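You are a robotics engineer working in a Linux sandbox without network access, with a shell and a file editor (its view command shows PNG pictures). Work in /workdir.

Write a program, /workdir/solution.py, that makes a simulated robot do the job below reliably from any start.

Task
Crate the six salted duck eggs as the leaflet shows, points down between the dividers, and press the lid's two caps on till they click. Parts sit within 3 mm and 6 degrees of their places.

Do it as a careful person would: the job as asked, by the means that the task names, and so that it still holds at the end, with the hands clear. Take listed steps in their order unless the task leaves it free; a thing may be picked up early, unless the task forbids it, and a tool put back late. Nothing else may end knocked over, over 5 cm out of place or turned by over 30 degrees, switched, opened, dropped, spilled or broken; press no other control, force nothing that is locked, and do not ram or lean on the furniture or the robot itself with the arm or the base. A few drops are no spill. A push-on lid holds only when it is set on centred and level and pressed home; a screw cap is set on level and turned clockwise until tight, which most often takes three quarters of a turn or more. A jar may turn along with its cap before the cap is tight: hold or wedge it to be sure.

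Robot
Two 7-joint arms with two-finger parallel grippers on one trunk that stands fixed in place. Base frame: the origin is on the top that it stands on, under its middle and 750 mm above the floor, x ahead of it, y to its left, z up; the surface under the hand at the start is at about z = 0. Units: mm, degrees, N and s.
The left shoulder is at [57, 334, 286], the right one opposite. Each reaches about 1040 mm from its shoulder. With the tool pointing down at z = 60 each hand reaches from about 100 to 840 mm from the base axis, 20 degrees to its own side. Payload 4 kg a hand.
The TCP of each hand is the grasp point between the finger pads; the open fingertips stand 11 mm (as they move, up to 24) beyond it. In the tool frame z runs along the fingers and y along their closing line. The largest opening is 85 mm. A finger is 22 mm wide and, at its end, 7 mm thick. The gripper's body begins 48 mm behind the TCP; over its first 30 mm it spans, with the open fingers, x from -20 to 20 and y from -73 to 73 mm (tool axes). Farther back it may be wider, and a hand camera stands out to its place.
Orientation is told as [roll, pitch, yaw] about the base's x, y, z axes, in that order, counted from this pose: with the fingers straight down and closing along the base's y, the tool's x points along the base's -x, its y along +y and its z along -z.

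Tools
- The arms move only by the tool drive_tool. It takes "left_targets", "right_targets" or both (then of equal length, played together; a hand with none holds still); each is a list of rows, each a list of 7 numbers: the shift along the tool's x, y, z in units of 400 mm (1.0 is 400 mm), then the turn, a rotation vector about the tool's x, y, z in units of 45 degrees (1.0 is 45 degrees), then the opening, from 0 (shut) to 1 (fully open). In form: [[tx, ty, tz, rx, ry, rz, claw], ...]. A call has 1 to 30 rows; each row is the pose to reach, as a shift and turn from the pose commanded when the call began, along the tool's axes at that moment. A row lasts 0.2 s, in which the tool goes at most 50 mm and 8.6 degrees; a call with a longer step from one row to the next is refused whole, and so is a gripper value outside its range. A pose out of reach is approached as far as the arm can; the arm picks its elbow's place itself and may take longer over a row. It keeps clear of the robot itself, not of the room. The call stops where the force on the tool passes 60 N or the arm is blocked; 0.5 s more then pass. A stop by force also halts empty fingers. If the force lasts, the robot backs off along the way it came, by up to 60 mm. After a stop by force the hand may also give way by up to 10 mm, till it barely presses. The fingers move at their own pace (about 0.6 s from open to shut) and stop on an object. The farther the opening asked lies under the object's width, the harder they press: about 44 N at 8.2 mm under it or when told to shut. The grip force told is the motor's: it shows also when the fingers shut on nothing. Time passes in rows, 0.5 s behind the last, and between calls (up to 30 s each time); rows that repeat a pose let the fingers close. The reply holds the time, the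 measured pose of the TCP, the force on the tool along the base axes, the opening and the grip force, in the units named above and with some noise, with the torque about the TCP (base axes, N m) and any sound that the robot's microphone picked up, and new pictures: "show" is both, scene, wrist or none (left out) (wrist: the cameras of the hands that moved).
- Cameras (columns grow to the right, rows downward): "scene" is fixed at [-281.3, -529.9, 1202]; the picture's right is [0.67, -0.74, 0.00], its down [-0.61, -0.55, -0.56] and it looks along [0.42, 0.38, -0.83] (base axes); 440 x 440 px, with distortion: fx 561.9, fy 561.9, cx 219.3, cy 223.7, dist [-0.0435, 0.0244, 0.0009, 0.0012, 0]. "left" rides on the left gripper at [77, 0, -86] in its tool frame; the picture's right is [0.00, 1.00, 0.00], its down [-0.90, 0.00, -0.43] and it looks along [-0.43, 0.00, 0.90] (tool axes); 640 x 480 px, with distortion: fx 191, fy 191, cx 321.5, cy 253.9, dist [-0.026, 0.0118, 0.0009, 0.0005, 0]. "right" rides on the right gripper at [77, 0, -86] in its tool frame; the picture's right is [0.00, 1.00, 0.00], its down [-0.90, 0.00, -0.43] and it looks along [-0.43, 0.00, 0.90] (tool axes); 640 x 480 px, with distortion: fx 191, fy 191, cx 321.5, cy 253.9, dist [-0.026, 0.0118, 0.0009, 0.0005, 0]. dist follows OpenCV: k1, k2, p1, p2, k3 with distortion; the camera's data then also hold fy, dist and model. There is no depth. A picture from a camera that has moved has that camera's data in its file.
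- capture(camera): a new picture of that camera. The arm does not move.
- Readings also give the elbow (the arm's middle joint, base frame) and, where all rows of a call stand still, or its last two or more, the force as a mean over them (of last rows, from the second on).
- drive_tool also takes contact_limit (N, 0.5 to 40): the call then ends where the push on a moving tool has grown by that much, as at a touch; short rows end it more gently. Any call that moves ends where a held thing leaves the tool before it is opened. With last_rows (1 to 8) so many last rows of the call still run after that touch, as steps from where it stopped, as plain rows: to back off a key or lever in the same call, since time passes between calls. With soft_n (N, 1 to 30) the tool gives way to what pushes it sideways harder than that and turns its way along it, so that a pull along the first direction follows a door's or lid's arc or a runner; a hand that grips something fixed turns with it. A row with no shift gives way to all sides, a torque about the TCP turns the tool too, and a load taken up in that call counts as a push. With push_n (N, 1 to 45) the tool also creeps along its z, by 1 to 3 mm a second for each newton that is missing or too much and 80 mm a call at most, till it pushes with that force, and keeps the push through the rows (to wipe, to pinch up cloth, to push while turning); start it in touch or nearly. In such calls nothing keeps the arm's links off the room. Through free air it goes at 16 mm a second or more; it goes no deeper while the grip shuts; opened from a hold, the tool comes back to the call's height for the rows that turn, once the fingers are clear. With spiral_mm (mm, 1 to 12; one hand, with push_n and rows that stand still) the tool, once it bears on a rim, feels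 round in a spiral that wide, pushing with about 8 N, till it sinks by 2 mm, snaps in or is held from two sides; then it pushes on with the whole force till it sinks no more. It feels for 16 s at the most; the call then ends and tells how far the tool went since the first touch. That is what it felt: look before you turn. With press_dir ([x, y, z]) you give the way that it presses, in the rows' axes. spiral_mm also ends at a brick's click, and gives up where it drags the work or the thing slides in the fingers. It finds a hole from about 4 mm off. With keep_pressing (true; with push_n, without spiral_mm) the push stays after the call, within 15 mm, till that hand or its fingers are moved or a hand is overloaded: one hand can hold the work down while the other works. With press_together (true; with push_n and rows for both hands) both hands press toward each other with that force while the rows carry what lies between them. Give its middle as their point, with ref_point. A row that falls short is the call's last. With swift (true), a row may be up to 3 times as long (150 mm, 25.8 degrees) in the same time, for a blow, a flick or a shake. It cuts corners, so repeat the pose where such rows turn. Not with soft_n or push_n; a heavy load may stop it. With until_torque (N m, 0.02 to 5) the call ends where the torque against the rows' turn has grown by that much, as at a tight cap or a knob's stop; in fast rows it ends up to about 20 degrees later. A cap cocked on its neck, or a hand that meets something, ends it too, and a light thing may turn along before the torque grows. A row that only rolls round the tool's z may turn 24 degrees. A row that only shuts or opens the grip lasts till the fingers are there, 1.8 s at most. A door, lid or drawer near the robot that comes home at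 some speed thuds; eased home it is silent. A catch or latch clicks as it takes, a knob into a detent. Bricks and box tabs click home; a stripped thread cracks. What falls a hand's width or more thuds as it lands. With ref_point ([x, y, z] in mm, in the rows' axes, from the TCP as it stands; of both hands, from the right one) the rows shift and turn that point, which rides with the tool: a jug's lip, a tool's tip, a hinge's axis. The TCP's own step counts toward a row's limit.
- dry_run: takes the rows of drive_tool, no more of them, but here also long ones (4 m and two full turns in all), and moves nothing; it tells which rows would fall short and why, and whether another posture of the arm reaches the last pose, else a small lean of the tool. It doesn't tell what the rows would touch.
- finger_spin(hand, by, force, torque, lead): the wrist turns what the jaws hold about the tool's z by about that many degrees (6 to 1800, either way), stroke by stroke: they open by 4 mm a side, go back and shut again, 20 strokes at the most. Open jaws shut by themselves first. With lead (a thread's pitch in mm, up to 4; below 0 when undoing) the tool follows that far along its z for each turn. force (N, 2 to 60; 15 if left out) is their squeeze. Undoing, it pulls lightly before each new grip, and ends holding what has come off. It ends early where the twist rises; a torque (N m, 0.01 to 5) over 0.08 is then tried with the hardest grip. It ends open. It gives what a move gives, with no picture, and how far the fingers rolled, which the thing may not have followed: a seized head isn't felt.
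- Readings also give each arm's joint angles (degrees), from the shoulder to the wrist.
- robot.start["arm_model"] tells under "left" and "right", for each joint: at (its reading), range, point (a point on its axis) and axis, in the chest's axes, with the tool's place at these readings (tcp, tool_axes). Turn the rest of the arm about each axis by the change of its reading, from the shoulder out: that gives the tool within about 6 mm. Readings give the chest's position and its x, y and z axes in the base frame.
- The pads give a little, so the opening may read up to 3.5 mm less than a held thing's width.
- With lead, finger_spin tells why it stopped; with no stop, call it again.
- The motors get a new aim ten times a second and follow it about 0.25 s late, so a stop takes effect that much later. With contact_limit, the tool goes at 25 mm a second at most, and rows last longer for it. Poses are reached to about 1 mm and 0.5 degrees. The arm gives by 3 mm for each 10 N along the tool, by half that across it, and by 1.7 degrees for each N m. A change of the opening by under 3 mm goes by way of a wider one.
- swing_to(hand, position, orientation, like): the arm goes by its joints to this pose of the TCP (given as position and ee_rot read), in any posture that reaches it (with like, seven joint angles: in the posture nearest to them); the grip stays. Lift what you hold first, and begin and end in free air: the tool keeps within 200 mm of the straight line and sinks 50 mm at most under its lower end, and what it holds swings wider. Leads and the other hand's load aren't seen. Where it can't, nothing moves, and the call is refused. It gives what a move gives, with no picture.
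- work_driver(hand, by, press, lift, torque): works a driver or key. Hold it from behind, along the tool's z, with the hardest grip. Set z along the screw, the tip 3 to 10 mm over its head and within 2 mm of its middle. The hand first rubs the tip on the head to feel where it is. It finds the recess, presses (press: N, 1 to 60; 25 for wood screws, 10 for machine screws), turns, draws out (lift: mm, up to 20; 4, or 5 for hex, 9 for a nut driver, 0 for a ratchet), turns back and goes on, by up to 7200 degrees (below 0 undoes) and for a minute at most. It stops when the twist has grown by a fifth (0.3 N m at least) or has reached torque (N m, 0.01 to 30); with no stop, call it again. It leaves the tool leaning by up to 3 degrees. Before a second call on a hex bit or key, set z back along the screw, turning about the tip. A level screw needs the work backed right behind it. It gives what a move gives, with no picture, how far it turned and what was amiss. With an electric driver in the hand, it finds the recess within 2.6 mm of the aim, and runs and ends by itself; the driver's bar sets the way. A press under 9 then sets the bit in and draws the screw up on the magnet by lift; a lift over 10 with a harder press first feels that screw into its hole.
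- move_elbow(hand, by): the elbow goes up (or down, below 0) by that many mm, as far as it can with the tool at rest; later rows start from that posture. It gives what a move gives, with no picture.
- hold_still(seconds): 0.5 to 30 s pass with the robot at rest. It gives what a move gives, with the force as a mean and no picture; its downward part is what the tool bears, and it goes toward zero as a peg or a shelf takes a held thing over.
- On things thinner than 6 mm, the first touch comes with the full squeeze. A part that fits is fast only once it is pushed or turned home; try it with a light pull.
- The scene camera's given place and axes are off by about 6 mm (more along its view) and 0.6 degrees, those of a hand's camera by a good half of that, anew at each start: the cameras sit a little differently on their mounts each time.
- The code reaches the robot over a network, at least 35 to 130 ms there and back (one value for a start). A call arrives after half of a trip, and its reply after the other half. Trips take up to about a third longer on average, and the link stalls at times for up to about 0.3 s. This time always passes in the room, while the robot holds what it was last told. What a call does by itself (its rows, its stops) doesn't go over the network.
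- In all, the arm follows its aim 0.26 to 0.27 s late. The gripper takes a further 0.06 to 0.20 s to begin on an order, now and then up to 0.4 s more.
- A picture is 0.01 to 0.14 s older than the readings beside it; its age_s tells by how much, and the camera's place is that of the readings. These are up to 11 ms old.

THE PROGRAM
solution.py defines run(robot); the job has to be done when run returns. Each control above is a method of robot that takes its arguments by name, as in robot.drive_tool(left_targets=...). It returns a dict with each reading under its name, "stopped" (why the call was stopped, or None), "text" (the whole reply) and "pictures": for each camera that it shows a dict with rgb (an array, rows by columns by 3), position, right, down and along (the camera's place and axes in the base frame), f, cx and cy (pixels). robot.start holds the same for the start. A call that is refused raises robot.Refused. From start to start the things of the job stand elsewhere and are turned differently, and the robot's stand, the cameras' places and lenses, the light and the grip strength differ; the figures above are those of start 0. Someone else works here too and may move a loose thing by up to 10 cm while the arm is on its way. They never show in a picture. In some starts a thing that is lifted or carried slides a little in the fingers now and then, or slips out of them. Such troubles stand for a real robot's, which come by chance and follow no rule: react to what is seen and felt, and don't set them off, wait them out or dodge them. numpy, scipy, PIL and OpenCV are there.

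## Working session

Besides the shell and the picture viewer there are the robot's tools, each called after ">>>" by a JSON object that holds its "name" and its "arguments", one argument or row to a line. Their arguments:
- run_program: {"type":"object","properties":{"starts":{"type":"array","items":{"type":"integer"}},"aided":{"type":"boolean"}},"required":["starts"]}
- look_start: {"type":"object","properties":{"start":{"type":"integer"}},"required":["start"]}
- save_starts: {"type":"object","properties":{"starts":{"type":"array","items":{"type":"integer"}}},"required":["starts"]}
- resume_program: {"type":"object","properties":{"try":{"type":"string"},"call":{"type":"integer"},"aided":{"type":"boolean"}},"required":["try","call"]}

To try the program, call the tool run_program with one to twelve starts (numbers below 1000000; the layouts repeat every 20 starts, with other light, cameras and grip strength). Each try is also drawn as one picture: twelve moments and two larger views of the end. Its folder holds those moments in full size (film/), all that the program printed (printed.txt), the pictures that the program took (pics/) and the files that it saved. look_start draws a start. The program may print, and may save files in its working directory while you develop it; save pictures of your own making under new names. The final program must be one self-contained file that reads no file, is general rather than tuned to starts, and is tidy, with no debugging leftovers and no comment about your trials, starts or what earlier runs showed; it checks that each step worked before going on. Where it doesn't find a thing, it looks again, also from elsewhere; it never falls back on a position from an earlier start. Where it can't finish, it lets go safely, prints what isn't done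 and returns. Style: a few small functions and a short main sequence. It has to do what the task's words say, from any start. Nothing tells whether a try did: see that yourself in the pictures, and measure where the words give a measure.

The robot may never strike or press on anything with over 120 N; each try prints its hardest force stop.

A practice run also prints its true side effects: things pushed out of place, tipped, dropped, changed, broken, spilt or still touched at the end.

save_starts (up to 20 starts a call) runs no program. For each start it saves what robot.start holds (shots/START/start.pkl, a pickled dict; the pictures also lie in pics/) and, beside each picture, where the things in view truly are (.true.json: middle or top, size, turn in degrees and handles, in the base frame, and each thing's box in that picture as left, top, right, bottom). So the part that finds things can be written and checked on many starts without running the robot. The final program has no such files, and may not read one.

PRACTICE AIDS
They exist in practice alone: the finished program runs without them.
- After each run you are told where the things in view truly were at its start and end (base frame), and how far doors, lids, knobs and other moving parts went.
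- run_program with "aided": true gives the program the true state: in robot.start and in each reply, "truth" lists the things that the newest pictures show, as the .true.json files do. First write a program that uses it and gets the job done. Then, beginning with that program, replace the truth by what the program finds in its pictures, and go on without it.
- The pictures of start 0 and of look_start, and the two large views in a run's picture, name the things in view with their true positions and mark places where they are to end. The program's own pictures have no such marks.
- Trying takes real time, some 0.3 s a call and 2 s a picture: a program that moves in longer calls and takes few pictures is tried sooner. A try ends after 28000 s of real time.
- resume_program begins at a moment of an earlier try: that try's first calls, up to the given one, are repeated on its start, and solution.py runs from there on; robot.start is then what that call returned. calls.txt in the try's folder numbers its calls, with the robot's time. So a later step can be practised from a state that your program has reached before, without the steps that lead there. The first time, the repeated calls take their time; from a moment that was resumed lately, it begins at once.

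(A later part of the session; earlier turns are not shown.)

>>> {"name": "run_program", "arguments": {
  "starts": [7300,7301,7302,7303,7304,7305,7306,7307,7316,7317,7318,7319]
}}

```text
start 7300: the program ran to its end; ended at 811 s after 445 calls; force stops 0; side effects: none; picture: runs/055_start7300/film.png
truly, at the start (base frame, mm): egg crate middle [281.0, 41.0, 51.0], turned -94.0 degrees; salted duck egg middle [225.0, 384.0, 40.0], turned -94.0 degrees; salted duck egg middle [219.0, 284.0, 40.0], turned -94.0 degrees; salted duck egg middle [310.0, 378.0, 40.0], turned -94.0 degrees; salted duck egg middle [303.0, 279.0, 40.0], turned -94.0 degrees; salted duck egg middle [395.0, 373.0, 40.0], turned -94.0 degrees; salted duck egg middle [388.0, 273.0, 40.0], turned -94.0 degrees; long divider middle [255.0, -205.0, 29.0], turned -90.0 degrees; short divider middle [200.0, -179.0, 29.0], turned 0.0 degrees; short divider middle [200.0, -311.0, 29.0], turned 0.0 degrees; slatted lid middle [400.0, -245.0, 43.0], turned -90.0 degrees; post cap middle [250.0, -330.0, 18.0], turned -90.0 degrees; post cap middle [295.0, -355.0, 18.0], turned -90.0 degrees; egg crate leaflet middle [596.0, 59.0, 133.0], turned -90.0 degrees; egg board middle [322.0, 328.0, 15.0], turned -94.0 degrees; crate parts board middle [330.0, -245.0, 15.0], turned -90.0 degrees
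truly, at the end (base frame, mm): egg crate middle [281.0, 42.0, 51.0], turned -95.0 degrees; salted duck egg middle [246.0, -14.0, 44.0], turned -25.0 degrees; salted duck egg middle [305.0, -19.0, 43.0], turned -96.0 degrees; salted duck egg middle [315.0, 97.0, 43.0], turned 85.0 degrees; salted duck egg middle [310.0, 39.0, 43.0], turned 87.0 degrees; salted duck egg middle [256.0, 102.0, 43.0], turned -65.0 degrees; salted duck egg middle [251.0, 44.0, 43.0], turned 148.0 degrees; long divider middle [280.0, 42.0, 30.0], turned -95.0 degrees; short divider middle [278.0, 13.0, 30.0], turned 85.0 degrees; short divider middle [283.0, 70.0, 30.0], turned 85.0 degrees; slatted lid middle [281.0, 42.0, 76.0], turned -95.0 degrees; post cap middle [289.0, 140.0, 98.0], turned -50.0 degrees; post cap middle [272.0, -56.0, 98.0], turned -155.0 degrees; egg board middle [321.0, 326.0, 15.0], turned -94.0 degrees; crate parts board middle [333.0, -245.0, 15.0], turned -90.0 degrees; egg crate leaflet middle [596.0, 59.0, 133.0], turned -90.0 degrees
Trying again: the short divider did not go home
Trying again: the short divider did not go home
Trying again: the short divider did not go home
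Trying again: the lid did not go home
The crate is packed and both caps have clicked.

start 7301: the program ran to its end; ended at 698 s after 398 calls; force stops 0; side effects: none; picture: runs/055_start7301/film.png
truly, at the start (base frame, mm): egg crate middle [296.0, 2.0, 51.0], turned -76.0 degrees; salted duck egg middle [277.0, 339.0, 40.0], turned -93.0 degrees; salted duck egg middle [273.0, 239.0, 40.0], turned -93.0 degrees; salted duck egg middle [362.0, 335.0, 40.0], turned -93.0 degrees; salted duck egg middle [357.0, 235.0, 40.0], turned -93.0 degrees; salted duck egg middle [447.0, 331.0, 40.0], turned -93.0 degrees; salted duck egg middle [442.0, 231.0, 40.0], turned -93.0 degrees; long divider middle [287.0, -266.0, 29.0], turned -90.0 degrees; short divider middle [232.0, -239.0, 29.0], turned 0.0 degrees; short divider middle [231.0, -371.0, 29.0], turned 0.0 degrees; slatted lid middle [431.0, -307.0, 43.0], turned -90.0 degrees; post cap middle [281.0, -391.0, 18.0], turned -90.0 degrees; post cap middle [325.0, -416.0, 18.0], turned -90.0 degrees; egg board middle [375.0, 285.0, 15.0], turned -93.0 degrees; egg crate leaflet middle [650.0, 22.0, 133.0], turned -90.0 degrees; crate parts board middle [361.0, -306.0, 15.0], turned -90.0 degrees
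truly, at the end (base frame, mm): egg crate middle [294.0, 3.0, 51.0], turned -76.0 degrees; salted duck egg middle [337.0, -46.0, 44.0], turned -98.0 degrees; salted duck egg middle [280.0, -61.0, 44.0], turned 31.0 degrees; salted duck egg middle [323.0, 10.0, 44.0], turned -126.0 degrees; salted duck egg middle [266.0, -4.0, 43.0], turned 164.0 degrees; salted duck egg middle [309.0, 66.0, 44.0], turned -126.0 degrees; salted duck egg middle [252.0, 52.0, 43.0], turned 164.0 degrees; long divider middle [295.0, 3.0, 30.0], turned -76.0 degrees; short divider middle [301.0, -26.0, 30.0], turned 104.0 degrees; short divider middle [288.0, 31.0, 30.0], turned 104.0 degrees; slatted lid middle [294.0, 3.0, 76.0], turned -76.0 degrees; post cap middle [271.0, 98.0, 98.0], turned -151.0 degrees; post cap middle [318.0, -92.0, 98.0], turned -32.0 degrees; crate parts board middle [362.0, -306.0, 15.0], turned -91.0 degrees; egg board middle [375.0, 285.0, 15.0], turned -93.0 degrees; egg crate leaflet middle [650.0, 22.0, 133.0], turned -90.0 degrees
The crate is packed and both caps have clicked.

start 7302: the program ran to its end; ended at 686 s after 423 calls; force stops 0; side effects: none; picture: runs/055_start7302/film.png
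truly, at the start (base frame, mm): egg crate middle [344.0, 5.0, 51.0], turned 62.0 degrees; salted duck egg middle [268.0, 328.0, 40.0], turned -92.0 degrees; salted duck egg middle [264.0, 228.0, 40.0], turned -92.0 degrees; salted duck egg middle [353.0, 325.0, 40.0], turned -92.0 degrees; salted duck egg middle [349.0, 225.0, 40.0], turned -92.0 degrees; salted duck egg middle [438.0, 322.0, 40.0], turned -92.0 degrees; salted duck egg middle [434.0, 222.0, 40.0], turned -92.0 degrees; long divider middle [305.0, -255.0, 29.0], turned -90.0 degrees; short divider middle [250.0, -229.0, 29.0], turned 0.0 degrees; short divider middle [250.0, -361.0, 29.0], turned 0.0 degrees; slatted lid middle [450.0, -295.0, 43.0], turned -90.0 degrees; post cap middle [301.0, -398.0, 18.0], turned 63.0 degrees; post cap middle [345.0, -405.0, 18.0], turned -90.0 degrees; crate parts board middle [380.0, -295.0, 15.0], turned -90.0 degrees; egg crate leaflet middle [646.0, 9.0, 133.0], turned -90.0 degrees; egg board middle [366.0, 274.0, 15.0], turned -92.0 degrees
truly, at the end (base frame, mm): egg crate middle [341.0, 5.0, 51.0], turned 61.0 degrees; salted duck egg middle [339.0, -60.0, 43.0], turned -149.0 degrees; salted duck egg middle [367.0, -9.0, 43.0], turned -59.0 degrees; salted duck egg middle [395.0, 42.0, 43.0], turned -175.0 degrees; salted duck egg middle [288.0, -31.0, 43.0], turned -150.0 degrees; salted duck egg middle [315.0, 20.0, 44.0], turned -75.0 degrees; salted duck egg middle [343.0, 70.0, 43.0], turned -59.0 degrees; long divider middle [342.0, 5.0, 30.0], turned 61.0 degrees; short divider middle [328.0, -20.0, 30.0], turned 61.0 degrees; short divider middle [356.0, 30.0, 30.0], turned 61.0 degrees; slatted lid middle [342.0, 5.0, 76.0], turned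 -119.0 degrees; post cap middle [388.0, 91.0, 98.0], turned -102.0 degrees; post cap middle [294.0, -81.0, 98.0], turned -25.0 degrees; crate parts board middle [380.0, -295.0, 15.0], turned -90.0 degrees; egg board middle [365.0, 276.0, 15.0], turned -92.0 degrees; egg crate leaflet middle [646.0, 9.0, 133.0], turned -90.0 degrees
The crate is packed and both caps have clicked.

start 7303: the program ran to its end; ended at 669 s after 388 calls; force stops 0; side effects: none; picture: runs/055_start7303/film.png
truly, at the start (base frame, mm): egg crate middle [349.0, 114.0, 51.0], turned -125.0 degrees; salted duck egg middle [275.0, 437.0, 40.0], turned -92.0 degrees; salted duck egg middle [270.0, 338.0, 40.0], turned -92.0 degrees; salted duck egg middle [360.0, 434.0, 40.0], turned -92.0 degrees; salted duck egg middle [355.0, 334.0, 40.0], turned -92.0 degrees; salted duck egg middle [444.0, 430.0, 40.0], turned -92.0 degrees; salted duck egg middle [440.0, 330.0, 40.0], turned -92.0 degrees; long divider middle [288.0, -173.0, 29.0], turned -96.0 degrees; short divider middle [236.0, -142.0, 29.0], turned -6.0 degrees; short divider middle [223.0, -273.0, 29.0], turned -6.0 degrees; slatted lid middle [430.0, -216.0, 43.0], turned -91.0 degrees; post cap middle [270.0, -297.0, 18.0], turned -96.0 degrees; post cap middle [313.0, -327.0, 18.0], turned -96.0 degrees; egg crate leaflet middle [646.0, 109.0, 133.0], turned -90.0 degrees; egg board middle [372.0, 383.0, 15.0], turned -92.0 degrees; crate parts board middle [358.0, -221.0, 15.0], turned -96.0 degrees
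truly, at the end (base frame, mm): egg crate middle [347.0, 114.0, 51.0], turned -124.0 degrees; salted duck egg middle [403.0, 145.0, 44.0], turned 36.0 degrees; salted duck egg middle [338.0, 49.0, 44.0], turned 37.0 degrees; salted duck egg middle [290.0, 83.0, 44.0], turned 161.0 degrees; salted duck egg middle [371.0, 98.0, 44.0], turned -173.0 degrees; salted duck egg middle [322.0, 131.0, 43.0], turned -94.0 degrees; salted duck egg middle [355.0, 178.0, 44.0], turned -82.0 degrees; long divider middle [346.0, 114.0, 30.0], turned -125.0 degrees; short divider middle [329.0, 90.0, 30.0], turned -124.0 degrees; short divider middle [363.0, 138.0, 30.0], turned 56.0 degrees; slatted lid middle [346.0, 115.0, 76.0], turned -124.0 degrees; post cap middle [402.0, 195.0, 98.0], turned -39.0 degrees; post cap middle [291.0, 33.0, 98.0], turned -175.0 degrees; egg board middle [373.0, 383.0, 15.0], turned -93.0 degrees; crate parts board middle [359.0, -221.0, 15.0], turned -96.0 degrees; egg crate leaflet middle [646.0, 109.0, 133.0], turned -90.0 degrees
The crate is packed and both caps have clicked.

start 7304: the program ran to its end; ended at 996 s after 532 calls; force stops 0; side effects: none; picture: runs/055_start7304/film.png
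truly, at the start (base frame, mm): egg crate middle [330.0, 1.0, 51.0], turned -100.0 degrees; salted duck egg middle [261.0, 359.0, 40.0], turned -93.0 degrees; salted duck egg middle [256.0, 260.0, 40.0], turned -93.0 degrees; salted duck egg middle [346.0, 355.0, 40.0], turned -93.0 degrees; salted duck egg middle [341.0, 255.0, 40.0], turned -93.0 degrees; salted duck egg middle [431.0, 350.0, 40.0], turned -93.0 degrees; salted duck egg middle [426.0, 251.0, 40.0], turned -93.0 degrees; long divider middle [281.0, -265.0, 29.0], turned -96.0 degrees; short divider middle [229.0, -233.0, 29.0], turned -6.0 degrees; short divider middle [214.0, -365.0, 29.0], turned -6.0 degrees; slatted lid middle [421.0, -321.0, 43.0], turned -96.0 degrees; post cap middle [262.0, -389.0, 18.0], turned -96.0 degrees; post cap middle [304.0, -419.0, 18.0], turned -96.0 degrees; crate parts board middle [351.0, -313.0, 15.0], turned -96.0 degrees; egg board middle [359.0, 304.0, 15.0], turned -93.0 degrees; egg crate leaflet middle [646.0, 9.0, 133.0], turned -90.0 degrees
truly, at the end (base frame, mm): egg crate middle [329.0, 1.0, 51.0], turned -100.0 degrees; salted duck egg middle [349.0, -61.0, 44.0], turned -118.0 degrees; salted duck egg middle [359.0, -3.0, 43.0], turned -40.0 degrees; salted duck egg middle [290.0, -51.0, 43.0], turned -161.0 degrees; salted duck egg middle [368.0, 53.0, 44.0], turned -91.0 degrees; salted duck egg middle [311.0, 63.0, 44.0], turned -59.0 degrees; salted duck egg middle [300.0, 6.0, 43.0], turned -40.0 degrees; short divider middle [324.0, -27.0, 30.0], turned 80.0 degrees; short divider middle [335.0, 30.0, 30.0], turned -100.0 degrees; slatted lid middle [329.0, 1.0, 76.0], turned -100.0 degrees; post cap middle [346.0, 98.0, 98.0],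 turned -164.0 degrees; post cap middle [313.0, -95.0, 98.0], turned -151.0 degrees; crate parts board middle [351.0, -313.0, 15.0], turned -96.0 degrees; egg board middle [358.0, 306.0, 15.0], turned -93.0 degrees; egg crate leaflet middle [646.0, 9.0, 133.0], turned -90.0 degrees
Trying again: the egg is not in the fingers
Trying again: the egg is not in the fingers
The crate is packed and both caps have clicked.

start 7305: the program ran to its end; ended at 735 s after 392 calls; force stops 0; side effects: none; picture: runs/055_start7305/film.png
truly, at the start (base frame, mm): egg crate middle [291.0, 125.0, 51.0], turned -73.0 degrees; salted duck egg middle [230.0, 465.0, 40.0], turned -90.0 degrees; salted duck egg middle [230.0, 365.0, 40.0], turned -90.0 degrees; salted duck egg middle [315.0, 465.0, 40.0], turned -90.0 degrees; salted duck egg middle [315.0, 365.0, 40.0], turned -90.0 degrees; salted duck egg middle [400.0, 465.0, 40.0], turned -90.0 degrees; salted duck egg middle [400.0, 365.0, 40.0], turned -90.0 degrees; long divider middle [243.0, -123.0, 29.0], turned -89.0 degrees; short divider middle [188.0, -98.0, 29.0], turned 1.0 degrees; short divider middle [190.0, -230.0, 29.0], turned 1.0 degrees; slatted lid middle [389.0, -160.0, 43.0], turned -89.0 degrees; post cap middle [240.0, -248.0, 18.0], turned -89.0 degrees; post cap middle [299.0, -278.0, 18.0], turned -156.0 degrees; egg crate leaflet middle [596.0, 159.0, 133.0], turned -90.0 degrees; crate parts board middle [319.0, -162.0, 15.0], turned -89.0 degrees; egg board middle [330.0, 415.0, 15.0], turned -90.0 degrees
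truly, at the end (base frame, mm): egg crate middle [289.0, 125.0, 51.0], turned -74.0 degrees; salted duck egg middle [277.0, 61.0, 44.0], turned 61.0 degrees; salted duck egg middle [334.0, 77.0, 44.0], turned -89.0 degrees; salted duck egg middle [261.0, 116.0, 44.0], turned 117.0 degrees; salted duck egg middle [317.0, 133.0, 44.0], turned 3.0 degrees; salted duck egg middle [245.0, 173.0, 43.0], turned -45.0 degrees; salted duck egg middle [302.0, 189.0, 44.0], turned -121.0 degrees; long divider middle [290.0, 125.0, 30.0], turned -74.0 degrees; short divider middle [298.0, 97.0, 30.0], turned 106.0 degrees; short divider middle [282.0, 152.0, 30.0], turned 106.0 degrees; slatted lid middle [290.0, 125.0, 76.0], turned -74.0 degrees; post cap middle [262.0, 219.0, 98.0], turned -167.0 degrees; post cap middle [317.0, 31.0, 98.0], turned 131.0 degrees; egg board middle [329.0, 416.0, 15.0], turned -90.0 degrees; crate parts board middle [318.0, -162.0, 15.0], turned -89.0 degrees; egg crate leaflet middle [596.0, 159.0, 133.0], turned -90.0 degrees
Trying again: the short divider is not in the fingers
The crate is packed and both caps have clicked.

start 7306: the program ran to its end; ended at 810 s after 425 calls; force stops 0; side effects: none; picture: runs/055_start7306/film.png
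truly, at the start (base frame, mm): egg crate middle [294.0, 33.0, 51.0], turned -98.0 degrees; salted duck egg middle [219.0, 358.0, 40.0], turned -92.0 degrees; salted duck egg middle [216.0, 258.0, 40.0], turned -92.0 degrees; salted duck egg middle [304.0, 355.0, 40.0], turned -92.0 degrees; salted duck egg middle [301.0, 255.0, 40.0], turned -92.0 degrees; salted duck egg middle [389.0, 352.0, 40.0], turned -92.0 degrees; salted duck egg middle [386.0, 252.0, 40.0], turned -92.0 degrees; long divider middle [221.0, -272.0, 29.0], turned -87.0 degrees; short divider middle [165.0, -249.0, 29.0], turned 3.0 degrees; short divider middle [171.0, -381.0, 29.0], turned 3.0 degrees; slatted lid middle [368.0, -305.0, 43.0], turned -87.0 degrees; post cap middle [222.0, -397.0, 18.0], turned -87.0 degrees; post cap middle [268.0, -420.0, 18.0], turned -87.0 degrees; egg crate leaflet middle [596.0, 9.0, 133.0], turned -90.0 degrees; egg board middle [318.0, 304.0, 15.0], turned -92.0 degrees; folded yellow t-shirt middle [192.0, -730.0, 31.0], turned -89.0 degrees
truly, at the end (base frame, mm): egg crate middle [296.0, 39.0, 51.0], turned -98.0 degrees; salted duck egg middle [317.0, -23.0, 43.0], turned -99.0 degrees; salted duck egg middle [258.0, -14.0, 43.0], turned 23.0 degrees; salted duck egg middle [325.0, 35.0, 43.0], turned 81.0 degrees; salted duck egg middle [333.0, 93.0, 44.0], turned 5.0 degrees; salted duck egg middle [267.0, 44.0, 44.0], turned 124.0 degrees; salted duck egg middle [274.0, 101.0, 43.0], turned -37.0 degrees; long divider middle [296.0, 39.0, 30.0], turned -98.0 degrees; short divider middle [292.0, 10.0, 30.0], turned 82.0 degrees; short divider middle [300.0, 68.0, 30.0], turned -98.0 degrees; slatted lid middle [295.0, 40.0, 76.0],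 turned -98.0 degrees; post cap middle [309.0, 136.0, 98.0], turned -139.0 degrees; post cap middle [282.0, -58.0, 98.0], turned -153.0 degrees; egg board middle [317.0, 307.0, 15.0], turned -92.0 degrees; crate parts board middle [298.0, -308.0, 15.0], turned -87.0 degrees; egg crate leaflet middle [596.0, 9.0, 133.0], turned -90.0 degrees
Trying again: the right hand was stopped on its way
Trying again: the short divider did not go home
Trying again: the right hand was stopped on its way
The crate is packed and both caps have clicked.

start 7307: the program ran to its end; ended at 1164 s after 569 calls; force stops 0; side effects: none; picture: runs/055_start7307/film.png
truly, at the start (base frame, mm): egg crate middle [291.0, 10.0, 51.0], turned -73.0 degrees; salted duck egg middle [268.0, 314.0, 40.0], turned -87.0 degrees; salted duck egg middle [272.0, 214.0, 40.0], turned -87.0 degrees; salted duck egg middle [353.0, 317.0, 40.0], turned -87.0 degrees; salted duck egg middle [357.0, 217.0, 40.0], turned -87.0 degrees; salted duck egg middle [438.0, 321.0, 40.0], turned -87.0 degrees; salted duck egg middle [442.0, 221.0, 40.0], turned -87.0 degrees; long divider middle [305.0, -255.0, 29.0], turned -90.0 degrees; short divider middle [250.0, -229.0, 29.0], turned 0.0 degrees; short divider middle [250.0, -361.0, 29.0], turned 0.0 degrees; slatted lid middle [450.0, -295.0, 43.0], turned -90.0 degrees; post cap middle [300.0, -380.0, 18.0], turned -90.0 degrees; post cap middle [345.0, -405.0, 18.0], turned -90.0 degrees; crate parts board middle [380.0, -295.0, 15.0], turned -90.0 degrees; egg crate leaflet middle [650.0, 22.0, 133.0], turned -90.0 degrees; egg board middle [370.0, 268.0, 15.0], turned -88.0 degrees
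truly, at the end (base frame, mm): egg crate middle [289.0, 9.0, 51.0], turned -73.0 degrees; salted duck egg middle [334.0, -38.0, 43.0], turned -104.0 degrees; salted duck egg middle [278.0, -55.0, 44.0], turned 36.0 degrees; salted duck egg middle [317.0, 18.0, 44.0], turned -110.0 degrees; salted duck egg middle [261.0, 1.0, 43.0], turned 167.0 degrees; salted duck egg middle [301.0, 74.0, 44.0], turned -120.0 degrees; salted duck egg middle [244.0, 56.0, 43.0], turned 167.0 degrees; long divider middle [289.0, 10.0, 30.0], turned 107.0 degrees; short divider middle [281.0, 37.0, 30.0], turned 107.0 degrees; short divider middle [298.0, -18.0, 30.0], turned -73.0 degrees; slatted lid middle [289.0, 9.0, 76.0], turned -73.0 degrees; post cap middle [261.0, 103.0, 98.0], turned 107.0 degrees; post cap middle [317.0, -85.0, 98.0], turned -28.0 degrees; crate parts board middle [380.0, -295.0, 15.0], turned -90.0 degrees; egg board middle [370.0, 269.0, 15.0], turned -88.0 degrees
Trying again: the short divider is not in the fingers
Trying again: the left hand was stopped on its way
Trying again: the egg is not in the fingers
The crate is packed and both caps have clicked.

start 7316: the program ran to its end; ended at 661 s after 396 calls; force stops 0; side effects: none; picture: runs/055_start7316/film.png
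truly, at the start (base frame, mm): egg crate middle [348.0, 11.0, 51.0], turned -79.0 degrees; salted duck egg middle [265.0, 324.0, 40.0], turned -86.0 degrees; salted duck egg middle [271.0, 225.0, 40.0], turned -86.0 degrees; salted duck egg middle [350.0, 330.0, 40.0], turned -86.0 degrees; salted duck egg middle [356.0, 230.0, 40.0], turned -86.0 degrees; salted duck egg middle [435.0, 335.0, 40.0], turned -86.0 degrees; salted duck egg middle [441.0, 235.0, 40.0], turned -86.0 degrees; long divider middle [287.0, -254.0, 29.0], turned -96.0 degrees; short divider middle [236.0, -222.0, 29.0], turned -6.0 degrees; short divider middle [221.0, -353.0, 29.0], turned -6.0 degrees; slatted lid middle [427.0, -311.0, 43.0], turned -96.0 degrees; post cap middle [268.0, -378.0, 18.0], turned -96.0 degrees; post cap middle [309.0, -416.0, 18.0], turned -29.0 degrees; crate parts board middle [357.0, -303.0, 15.0], turned -96.0 degrees; egg crate leaflet middle [646.0, 9.0, 133.0], turned -90.0 degrees; egg board middle [368.0, 281.0, 15.0], turned -86.0 degrees
truly, at the end (base frame, mm): egg crate middle [347.0, 14.0, 51.0], turned -79.0 degrees; salted duck egg middle [387.0, -37.0, 43.0], turned -109.0 degrees; salted duck egg middle [330.0, -48.0, 44.0], turned 33.0 degrees; salted duck egg middle [375.0, 20.0, 44.0], turned -119.0 degrees; salted duck egg middle [318.0, 8.0, 43.0], turned 161.0 degrees; salted duck egg middle [364.0, 77.0, 44.0], turned -124.0 degrees; salted duck egg middle [306.0, 65.0, 43.0], turned 162.0 degrees; long divider middle [347.0, 15.0, 30.0], turned -79.0 degrees; short divider middle [352.0, -14.0, 30.0], turned 101.0 degrees; short divider middle [341.0, 43.0, 30.0], turned -79.0 degrees; slatted lid middle [347.0, 14.0, 76.0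], turned -79.0 degrees; post cap middle [327.0, 110.0, 98.0], turned -159.0 degrees; post cap middle [366.0, -82.0, 98.0], turned -92.0 degrees; crate parts board middle [358.0, -303.0, 15.0], turned -97.0 degrees; egg board middle [368.0, 280.0, 15.0], turned -86.0 degrees; egg crate leaflet middle [646.0, 9.0, 133.0], turned -90.0 degrees
The crate is packed and both caps have clicked.

start 7317: the program ran to its end; ended at 712 s after 397 calls; force stops 0; side effects: none; picture: runs/055_start7317/film.png
truly, at the start (base frame, mm): egg crate middle [265.0, 133.0, 51.0], turned -113.0 degrees; salted duck egg middle [213.0, 459.0, 40.0], turned -82.0 degrees; salted duck egg middle [227.0, 360.0, 40.0], turned -82.0 degrees; salted duck egg middle [297.0, 471.0, 40.0], turned -82.0 degrees; salted duck egg middle [311.0, 372.0, 40.0], turned -82.0 degrees; salted duck egg middle [382.0, 482.0, 40.0], turned -82.0 degrees; salted duck egg middle [395.0, 383.0, 40.0], turned -82.0 degrees; long divider middle [245.0, -117.0, 29.0], turned -88.0 degrees; short divider middle [189.0, -93.0, 29.0], turned 2.0 degrees; short divider middle [193.0, -225.0, 29.0], turned 2.0 degrees; slatted lid middle [391.0, -153.0, 43.0], turned -88.0 degrees; post cap middle [243.0, -242.0, 18.0], turned -88.0 degrees; post cap middle [289.0, -266.0, 18.0], turned -88.0 degrees; crate parts board middle [321.0, -155.0, 15.0], turned -88.0 degrees; egg board middle [319.0, 423.0, 15.0], turned -82.0 degrees; egg crate leaflet middle [596.0, 159.0, 133.0], turned -90.0 degrees
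truly, at the end (base frame, mm): egg crate middle [264.0, 133.0, 51.0], turned -113.0 degrees; salted duck egg middle [291.0, 122.0, 44.0], turned -49.0 degrees; salted duck egg middle [269.0, 69.0, 43.0], turned 155.0 degrees; salted duck egg middle [213.0, 91.0, 43.0], turned -178.0 degrees; salted duck egg middle [313.0, 176.0, 43.0], turned -23.0 degrees; salted duck egg middle [259.0, 198.0, 43.0], turned 99.0 degrees; salted duck egg middle [236.0, 145.0, 43.0], turned 100.0 degrees; long divider middle [264.0, 133.0, 30.0], turned -113.0 degrees; short divider middle [252.0, 107.0, 30.0], turned 67.0 degrees; short divider middle [275.0, 160.0, 30.0], turned 67.0 degrees; slatted lid middle [264.0, 133.0, 76.0], turned -112.0 degrees; post cap middle [301.0, 224.0, 98.0], turned -39.0 degrees; post cap middle [226.0, 43.0, 98.0], turned -81.0 degrees; egg board middle [319.0, 423.0, 15.0], turned -82.0 degrees; crate parts board middle [321.0, -155.0, 15.0], turned -88.0 degrees; egg crate leaflet middle [596.0, 159.0, 133.0], turned -90.0 degrees
The crate is packed and both caps have clicked.

start 7318: the program ran to its end; ended at 725 s after 418 calls; force stops 0; side effects: none; picture: runs/055_start7318/film.png
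truly, at the start (base frame, mm): egg crate middle [293.0, 21.0, 51.0], turned -73.0 degrees; salted duck egg middle [270.0, 340.0, 40.0], turned -94.0 degrees; salted duck egg middle [263.0, 240.0, 40.0], turned -94.0 degrees; salted duck egg middle [355.0, 334.0, 40.0], turned -94.0 degrees; salted duck egg middle [347.0, 234.0, 40.0], turned -94.0 degrees; salted duck egg middle [440.0, 327.0, 40.0], turned -94.0 degrees; salted duck egg middle [432.0, 228.0, 40.0], turned -94.0 degrees; long divider middle [294.0, -262.0, 29.0], turned -87.0 degrees; short divider middle [238.0, -239.0, 29.0], turned 3.0 degrees; short divider middle [245.0, -371.0, 29.0], turned 3.0 degrees; slatted lid middle [441.0, -294.0, 43.0], turned -87.0 degrees; post cap middle [296.0, -387.0, 18.0], turned -87.0 degrees; post cap middle [342.0, -410.0, 18.0], turned -87.0 degrees; crate parts board middle [371.0, -298.0, 15.0], turned -87.0 degrees; egg board middle [366.0, 283.0, 15.0], turned -94.0 degrees; egg crate leaflet middle [646.0, 9.0, 133.0], turned -90.0 degrees
truly, at the end (base frame, mm): egg crate middle [292.0, 23.0, 51.0], turned -74.0 degrees; salted duck egg middle [336.0, -25.0, 44.0], turned -97.0 degrees; salted duck egg middle [279.0, -41.0, 43.0], turned 166.0 degrees; salted duck egg middle [320.0, 31.0, 44.0], turned -146.0 degrees; salted duck egg middle [263.0, 15.0, 44.0], turned 161.0 degrees; salted duck egg middle [304.0, 87.0, 43.0], turned -134.0 degrees; salted duck egg middle [247.0, 70.0, 43.0], turned 166.0 degrees; long divider middle [292.0, 23.0, 30.0], turned -74.0 degrees; short divider middle [300.0, -5.0, 30.0], turned 106.0 degrees; short divider middle [284.0, 51.0, 30.0], turned 106.0 degrees; slatted lid middle [291.0, 23.0, 76.0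], turned -74.0 degrees; post cap middle [264.0, 117.0, 98.0], turned -132.0 degrees; post cap middle [319.0, -71.0, 98.0], turned -26.0 degrees; crate parts board middle [372.0, -298.0, 15.0], turned -87.0 degrees; egg board middle [366.0, 283.0, 15.0], turned -94.0 degrees; egg crate leaflet middle [646.0, 9.0, 133.0], turned -90.0 degrees
The crate is packed and both caps have clicked.

start 7319: the program ran to its end; ended at 854 s after 473 calls; force stops 0; side effects: none; picture: runs/055_start7319/film.png
truly, at the start (base frame, mm): egg crate middle [288.0, -26.0, 51.0], turned -95.0 degrees; salted duck egg middle [273.0, 326.0, 40.0], turned -94.0 degrees; salted duck egg middle [267.0, 226.0, 40.0], turned -94.0 degrees; salted duck egg middle [358.0, 321.0, 40.0], turned -94.0 degrees; salted duck egg middle [352.0, 221.0, 40.0], turned -94.0 degrees; salted duck egg middle [443.0, 315.0, 40.0], turned -94.0 degrees; salted duck egg middle [436.0, 215.0, 40.0], turned -94.0 degrees; long divider middle [305.0, -255.0, 29.0], turned -90.0 degrees; short divider middle [250.0, -229.0, 29.0], turned 0.0 degrees; short divider middle [250.0, -361.0, 29.0], turned 0.0 degrees; slatted lid middle [450.0, -295.0, 43.0], turned -90.0 degrees; post cap middle [300.0, -380.0, 18.0], turned -90.0 degrees; post cap middle [344.0, -391.0, 18.0], turned 3.0 degrees; egg crate leaflet middle [646.0, 9.0, 133.0], turned -90.0 degrees; egg board middle [370.0, 270.0, 15.0], turned -94.0 degrees; crate parts board middle [380.0, -295.0, 15.0], turned -90.0 degrees
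truly, at the end (base frame, mm): egg crate middle [283.0, -25.0, 51.0], turned -96.0 degrees; salted duck egg middle [306.0, -85.0, 43.0], turned -126.0 degrees; salted duck egg middle [248.0, -79.0, 44.0], turned -30.0 degrees; salted duck egg middle [312.0, -28.0, 43.0], turned -153.0 degrees; salted duck egg middle [254.0, -22.0, 43.0], turned 144.0 degrees; salted duck egg middle [260.0, 36.0, 43.0], turned 84.0 degrees; salted duck egg middle [319.0, 30.0, 43.0], turned -126.0 degrees; long divider middle [283.0, -25.0, 30.0], turned 84.0 degrees; short divider middle [280.0, -54.0, 30.0], turned 84.0 degrees; short divider middle [286.0, 4.0, 30.0], turned 84.0 degrees; slatted lid middle [283.0, -25.0, 76.0], turned -96.0 degrees; post cap middle [293.0, 73.0, 98.0], turned 167.0 degrees; post cap middle [273.0, -122.0, 98.0], turned 55.0 degrees; crate parts board middle [380.0, -295.0, 15.0], turned -90.0 degrees; egg board middle [369.0, 272.0, 15.0], turned -94.0 degrees; egg crate leaflet middle [646.0, 9.0, 133.0], turned -90.0 degrees
Trying again: the egg is not in the fingers
Trying again: the right hand was stopped on its way
The crate is packed and both caps have clicked.
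```

View /workdir/runs/055_start7304/film.png

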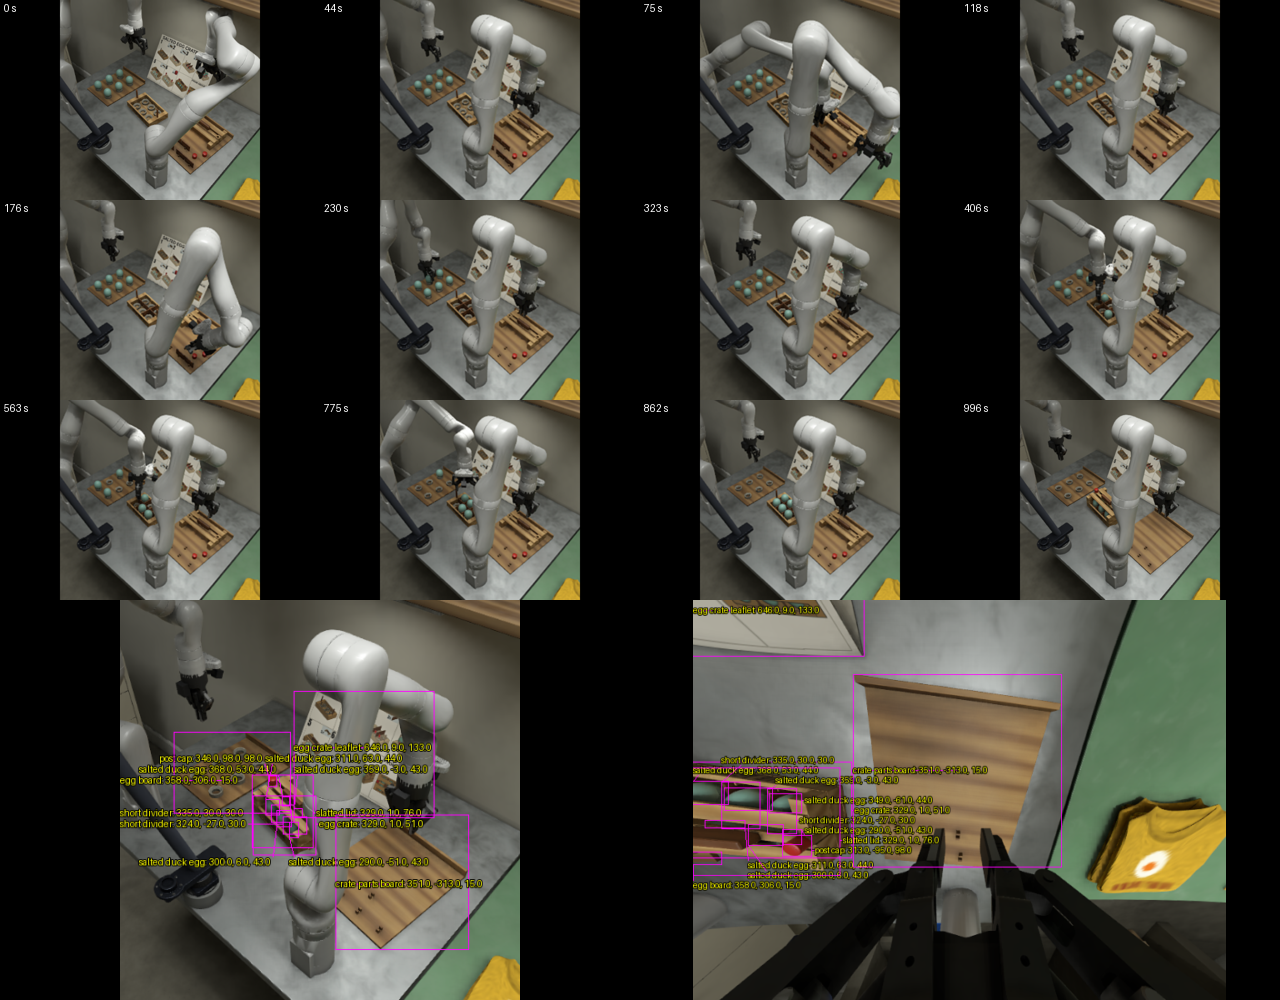

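```bash
cd /workdir && ls runs/055_start7304 runs/055_start7304/film; ls runs/055_start7304/pics | wc -l; ls runs/055_start7304/pics | tail -6; head -c 900 runs/055_start7304/calls.txt; echo; for d in runs/055_*; do echo $d $(grep -c "left the tool" $d/calls.txt) $(grep -c -i "thud" $d/calls.txt); done
```

```text
runs/055_start7304:
calls.txt
film
film.png
pics
printed.txt
solution.py

runs/055_start7304/film:
00_0s.png
01_44s.png
02_75s.png
03_118s.png
04_176s.png
05_230s.png
06_323s.png
07_406s.png
08_563s.png
09_775s.png
10_862s.png
11_996s.png
310
572_right.json
572_right.png
580_left.json
580_left.png
581_right.json
581_right.png
1 1.8 s drive_tool
2 2.8 s move_elbow
3 7.8 s swing_to
4 9.2 s drive_tool
5 11.5 s move_elbow
6 16.2 s swing_to
7 19.9 s drive_tool
8 23.5 s drive_tool
9 23.6 s capture
10 29.8 s drive_tool
11 29.9 s capture
12 33.2 s drive_tool
13 33.2 s capture
14 36.9 s drive_tool
15 37.0 s capture
16 44.2 s drive_tool
17 46.8 s drive_tool
18 46.9 s capture
19 50.1 s drive_tool
20 50.2 s capture
21 53.5 s drive_tool
22 53.6 s capture
23 57.0 s drive_tool
24 57.0 s capture
25 66.5 s drive_tool
26 66.5 s capture
27 70.3 s drive_tool
28 75.0 s drive_tool
29 78.0 s drive_tool
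30 78.1 s capture
31 81.0 s drive_tool
32 81.0 s capture
33 82.5 s drive_tool
34 84.0 s drive_tool
35 86.8 s drive_tool
36 90.4 s drive_tool
37 96.2 s drive_tool
38 97.3 s drive_tool
39 97.4 s capture
40 97.5 s capture
41 98.7 s drive_tool
42 103.2 s drive_tool
43 104.0 s drive_tool
44 106.7 s drive_tool
45 107.7 s drive_tool
46 108.
runs/055_start7300 0 0
runs/055_start7301 0 0
runs/055_start7302 0 0
runs/055_start7303 0 0
runs/055_start7304 0 0
runs/055_start7305 0 0
runs/055_start7306 0 0
runs/055_start7307 0 0
runs/055_start7316 0 0
runs/055_start7317 0 0
runs/055_start7318 0 0
runs/055_start7319 0 0
```

```bash
cd /workdir && cat > dev/mont.py <<'E'
import sys,glob,cv2,numpy as np
d,lo,hi=sys.argv[1],int(sys.argv[2]),int(sys.argv[3]); cam=sys.argv[4] if len(sys.argv)>4 else ''
fs=[f for f in sorted(glob.glob(f'/workdir/runs/{d}/pics/*{cam}.png')) if lo<=int(f.split('/')[-1].split('_')[0])<=hi and 'scene' not in f]
n=20
if len(fs)>n: fs=[fs[int(i)] for i in np.linspace(0,len(fs)-1,n)]
T=[]
for f in fs:
    im=cv2.resize(cv2.imread(f)[0:400,60:580],(312,240),interpolation=cv2.INTER_AREA); cv2.putText(im,f.split('/')[-1][:-4],(3,14),0,0.5,(0,255,255),1); T.append(im)
while len(T)%5: T.append(T[0]*0)
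cv2.imwrite('/tmp/m.png',np.vstack([np.hstack(T[i:i+5]) for i in range(0,len(T),5)]))
E
python3 dev/mont.py 055_start7304 100 520 left
```

```text
(no output)
```

View /tmp/m.png

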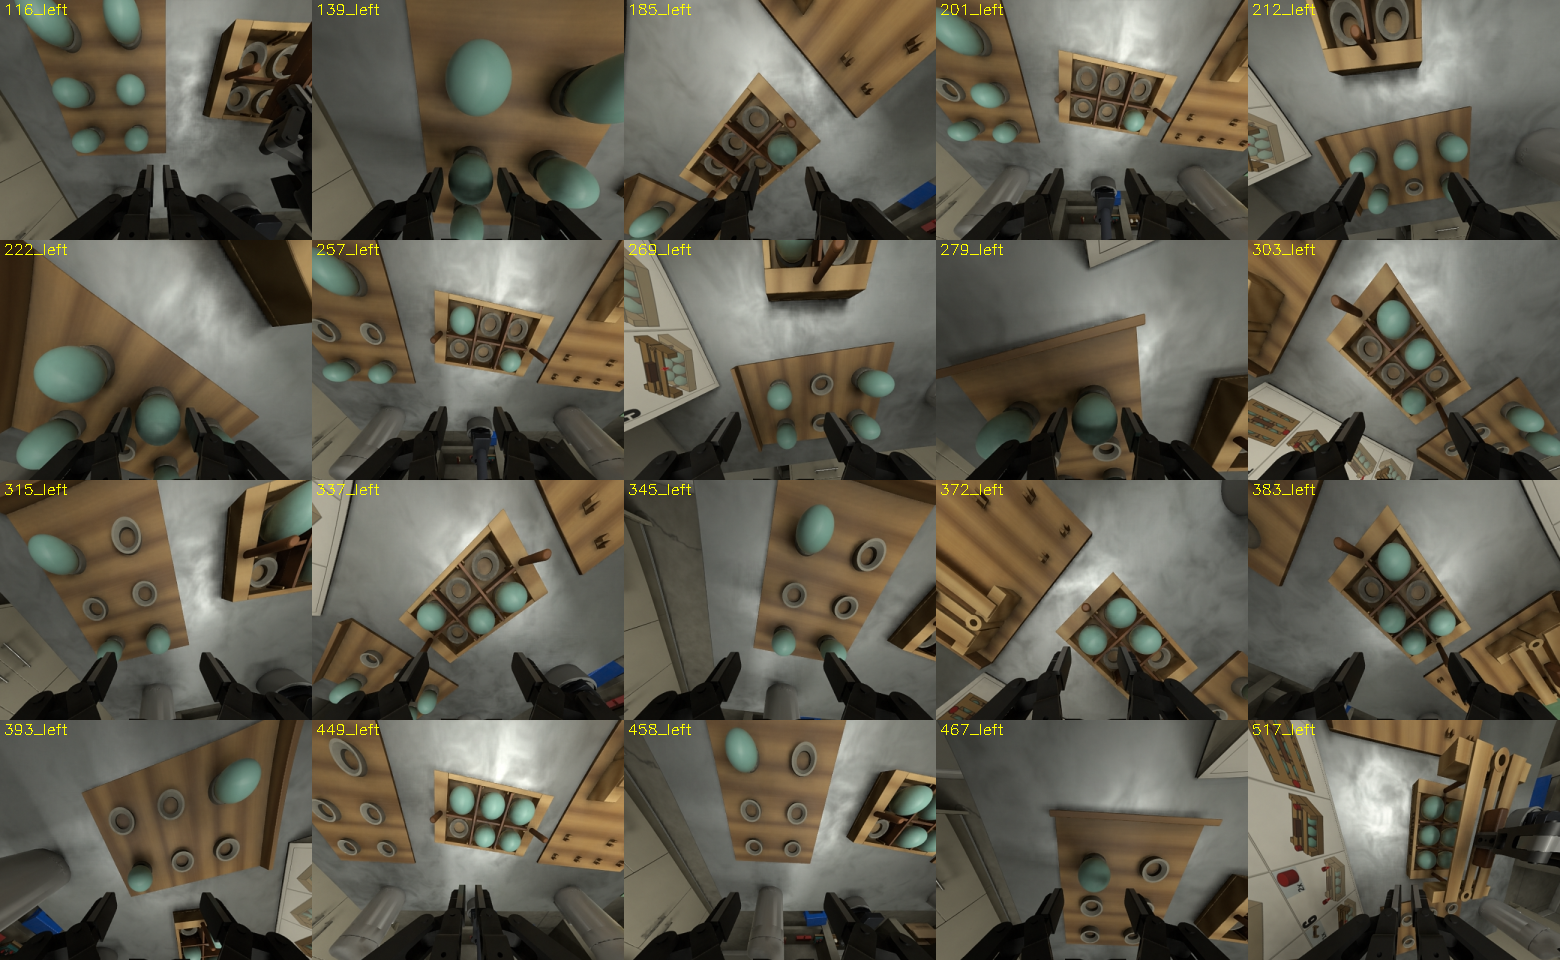

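```bash
cd /workdir && python3 dev/mont.py 055_start7306 28 165 right && cp /tmp/m.png /tmp/m1.png; python3 dev/mont.py 055_start7300 55 150 && cp /tmp/m.png /tmp/m2.png
```

```text
(no output)
```

View /tmp/m1.png

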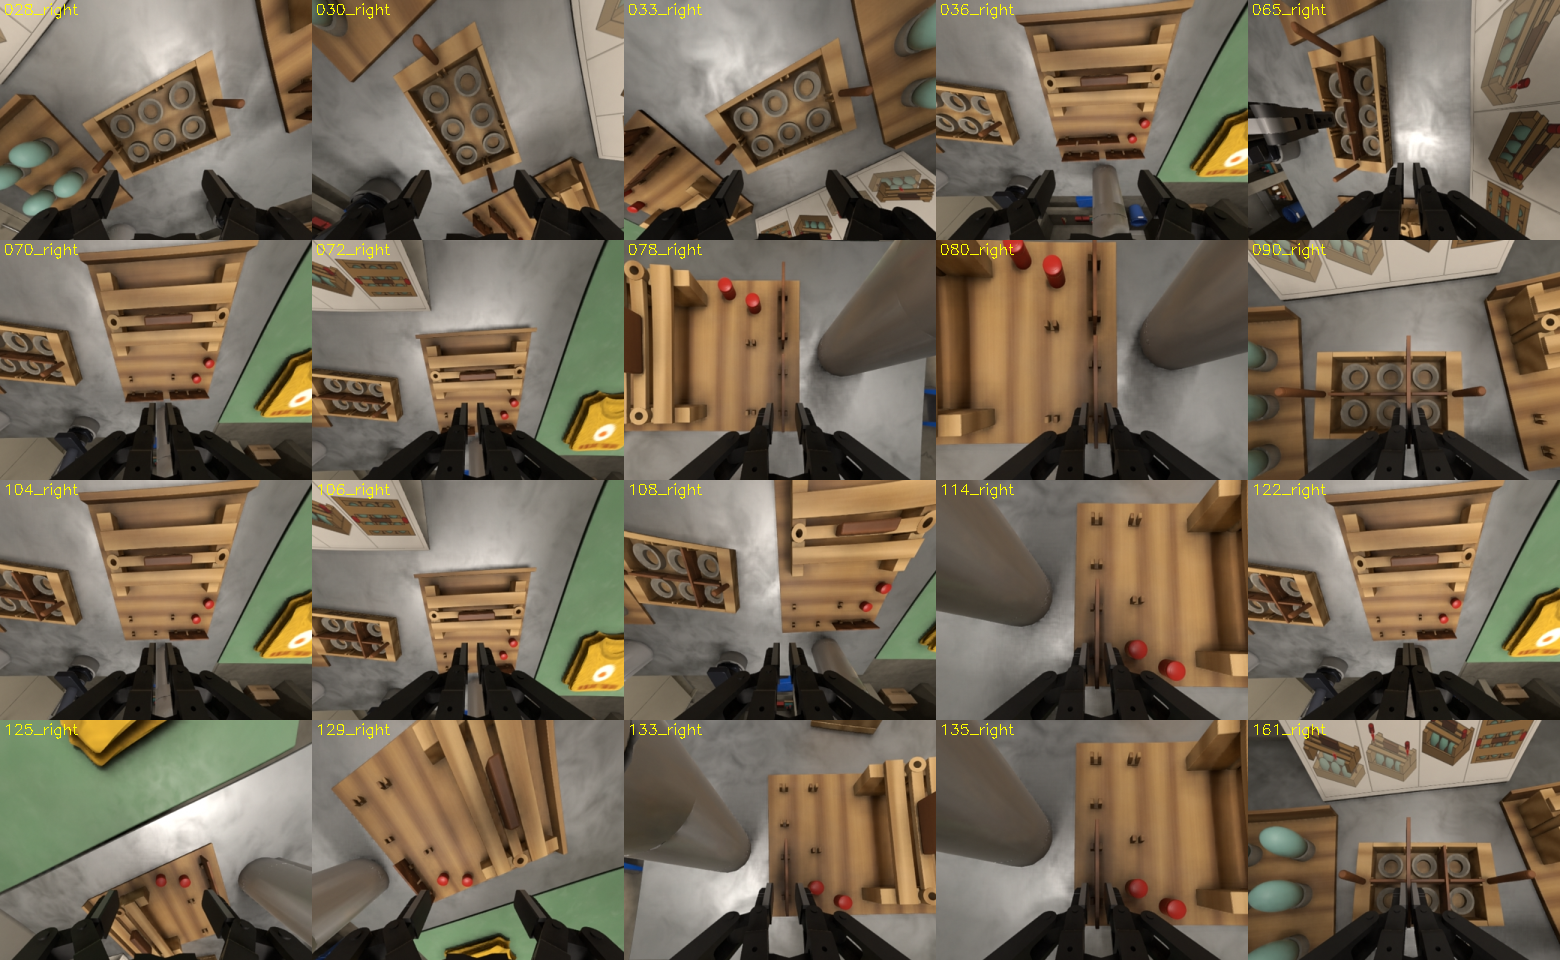

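View /tmp/m2.png

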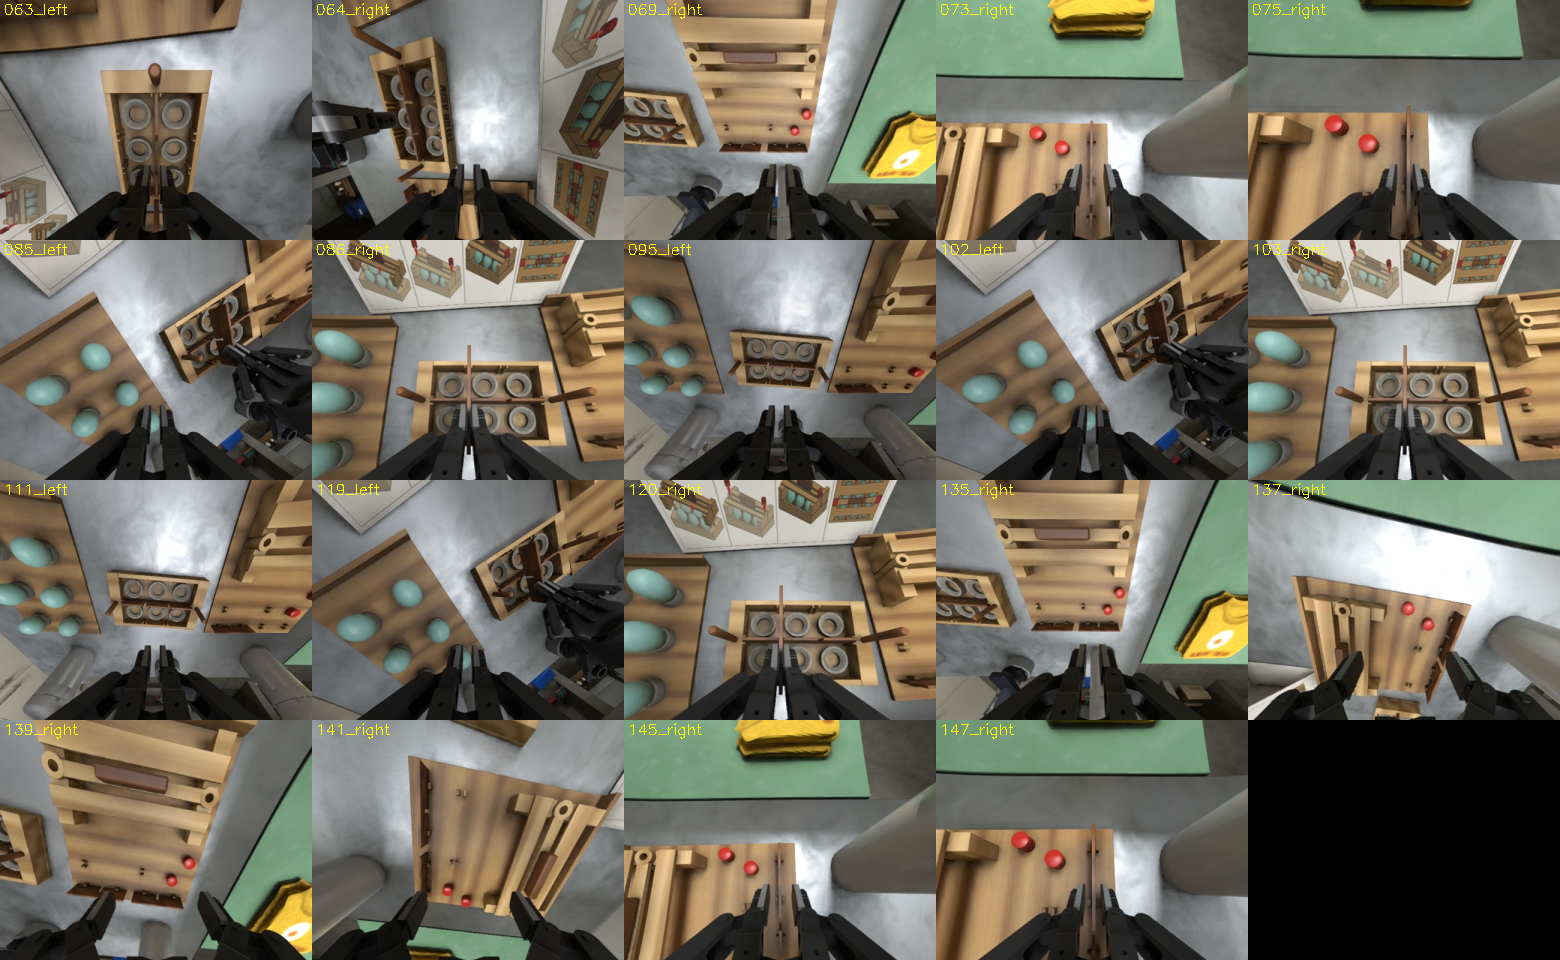

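```bash
cd /workdir && python3 dev/mont.py 055_start7307 150 420 left && cp /tmp/m.png /tmp/m1.png; ls runs/055_start7319/pics/*.png | sed 's/.*\///; s/.png//; s/_left/l/; s/_right/r/' | tr '\n' ' '; python3 dev/mont.py 055_start7319 385 520 right && cp /tmp/m.png /tmp/m2.png
```

```text
000l 000r 000_scene 012l 015l 017l 020l 025r 028r 030r 033r 036r 040r 042r 052l 053r 063l 064r 068r 073l 075l 086l 087r 096l 097r 103r 108l 111l 120l 121r 130l 131r 134l 139l 141l 149l 150r 159l 160r 173l 174r 177l 181l 183l 191l 192r 200l 201r 214l 215r 219l 222l 224l 232l 233r 241l 242r 255l 256r 259l 265r 267r 275l 276r 284l 285r 298l 299r 303l 308r 310r 317l 318r 327l 328r 340l 341r 346l 348l 351l 353l 358l 360l 363l 365l 367l 369l 371l 373l 375l 379l 381l 388l 389r 398l 399r 411l 412r 416r 420r 422r 429l 430r 438l 439r 443r 446r 448r 456r 458r 461r 463r 466r 468r 476l 477r 486l 487r 491r 494r 496r 498r 502r 504r 511l 512r 520l 521r 
```

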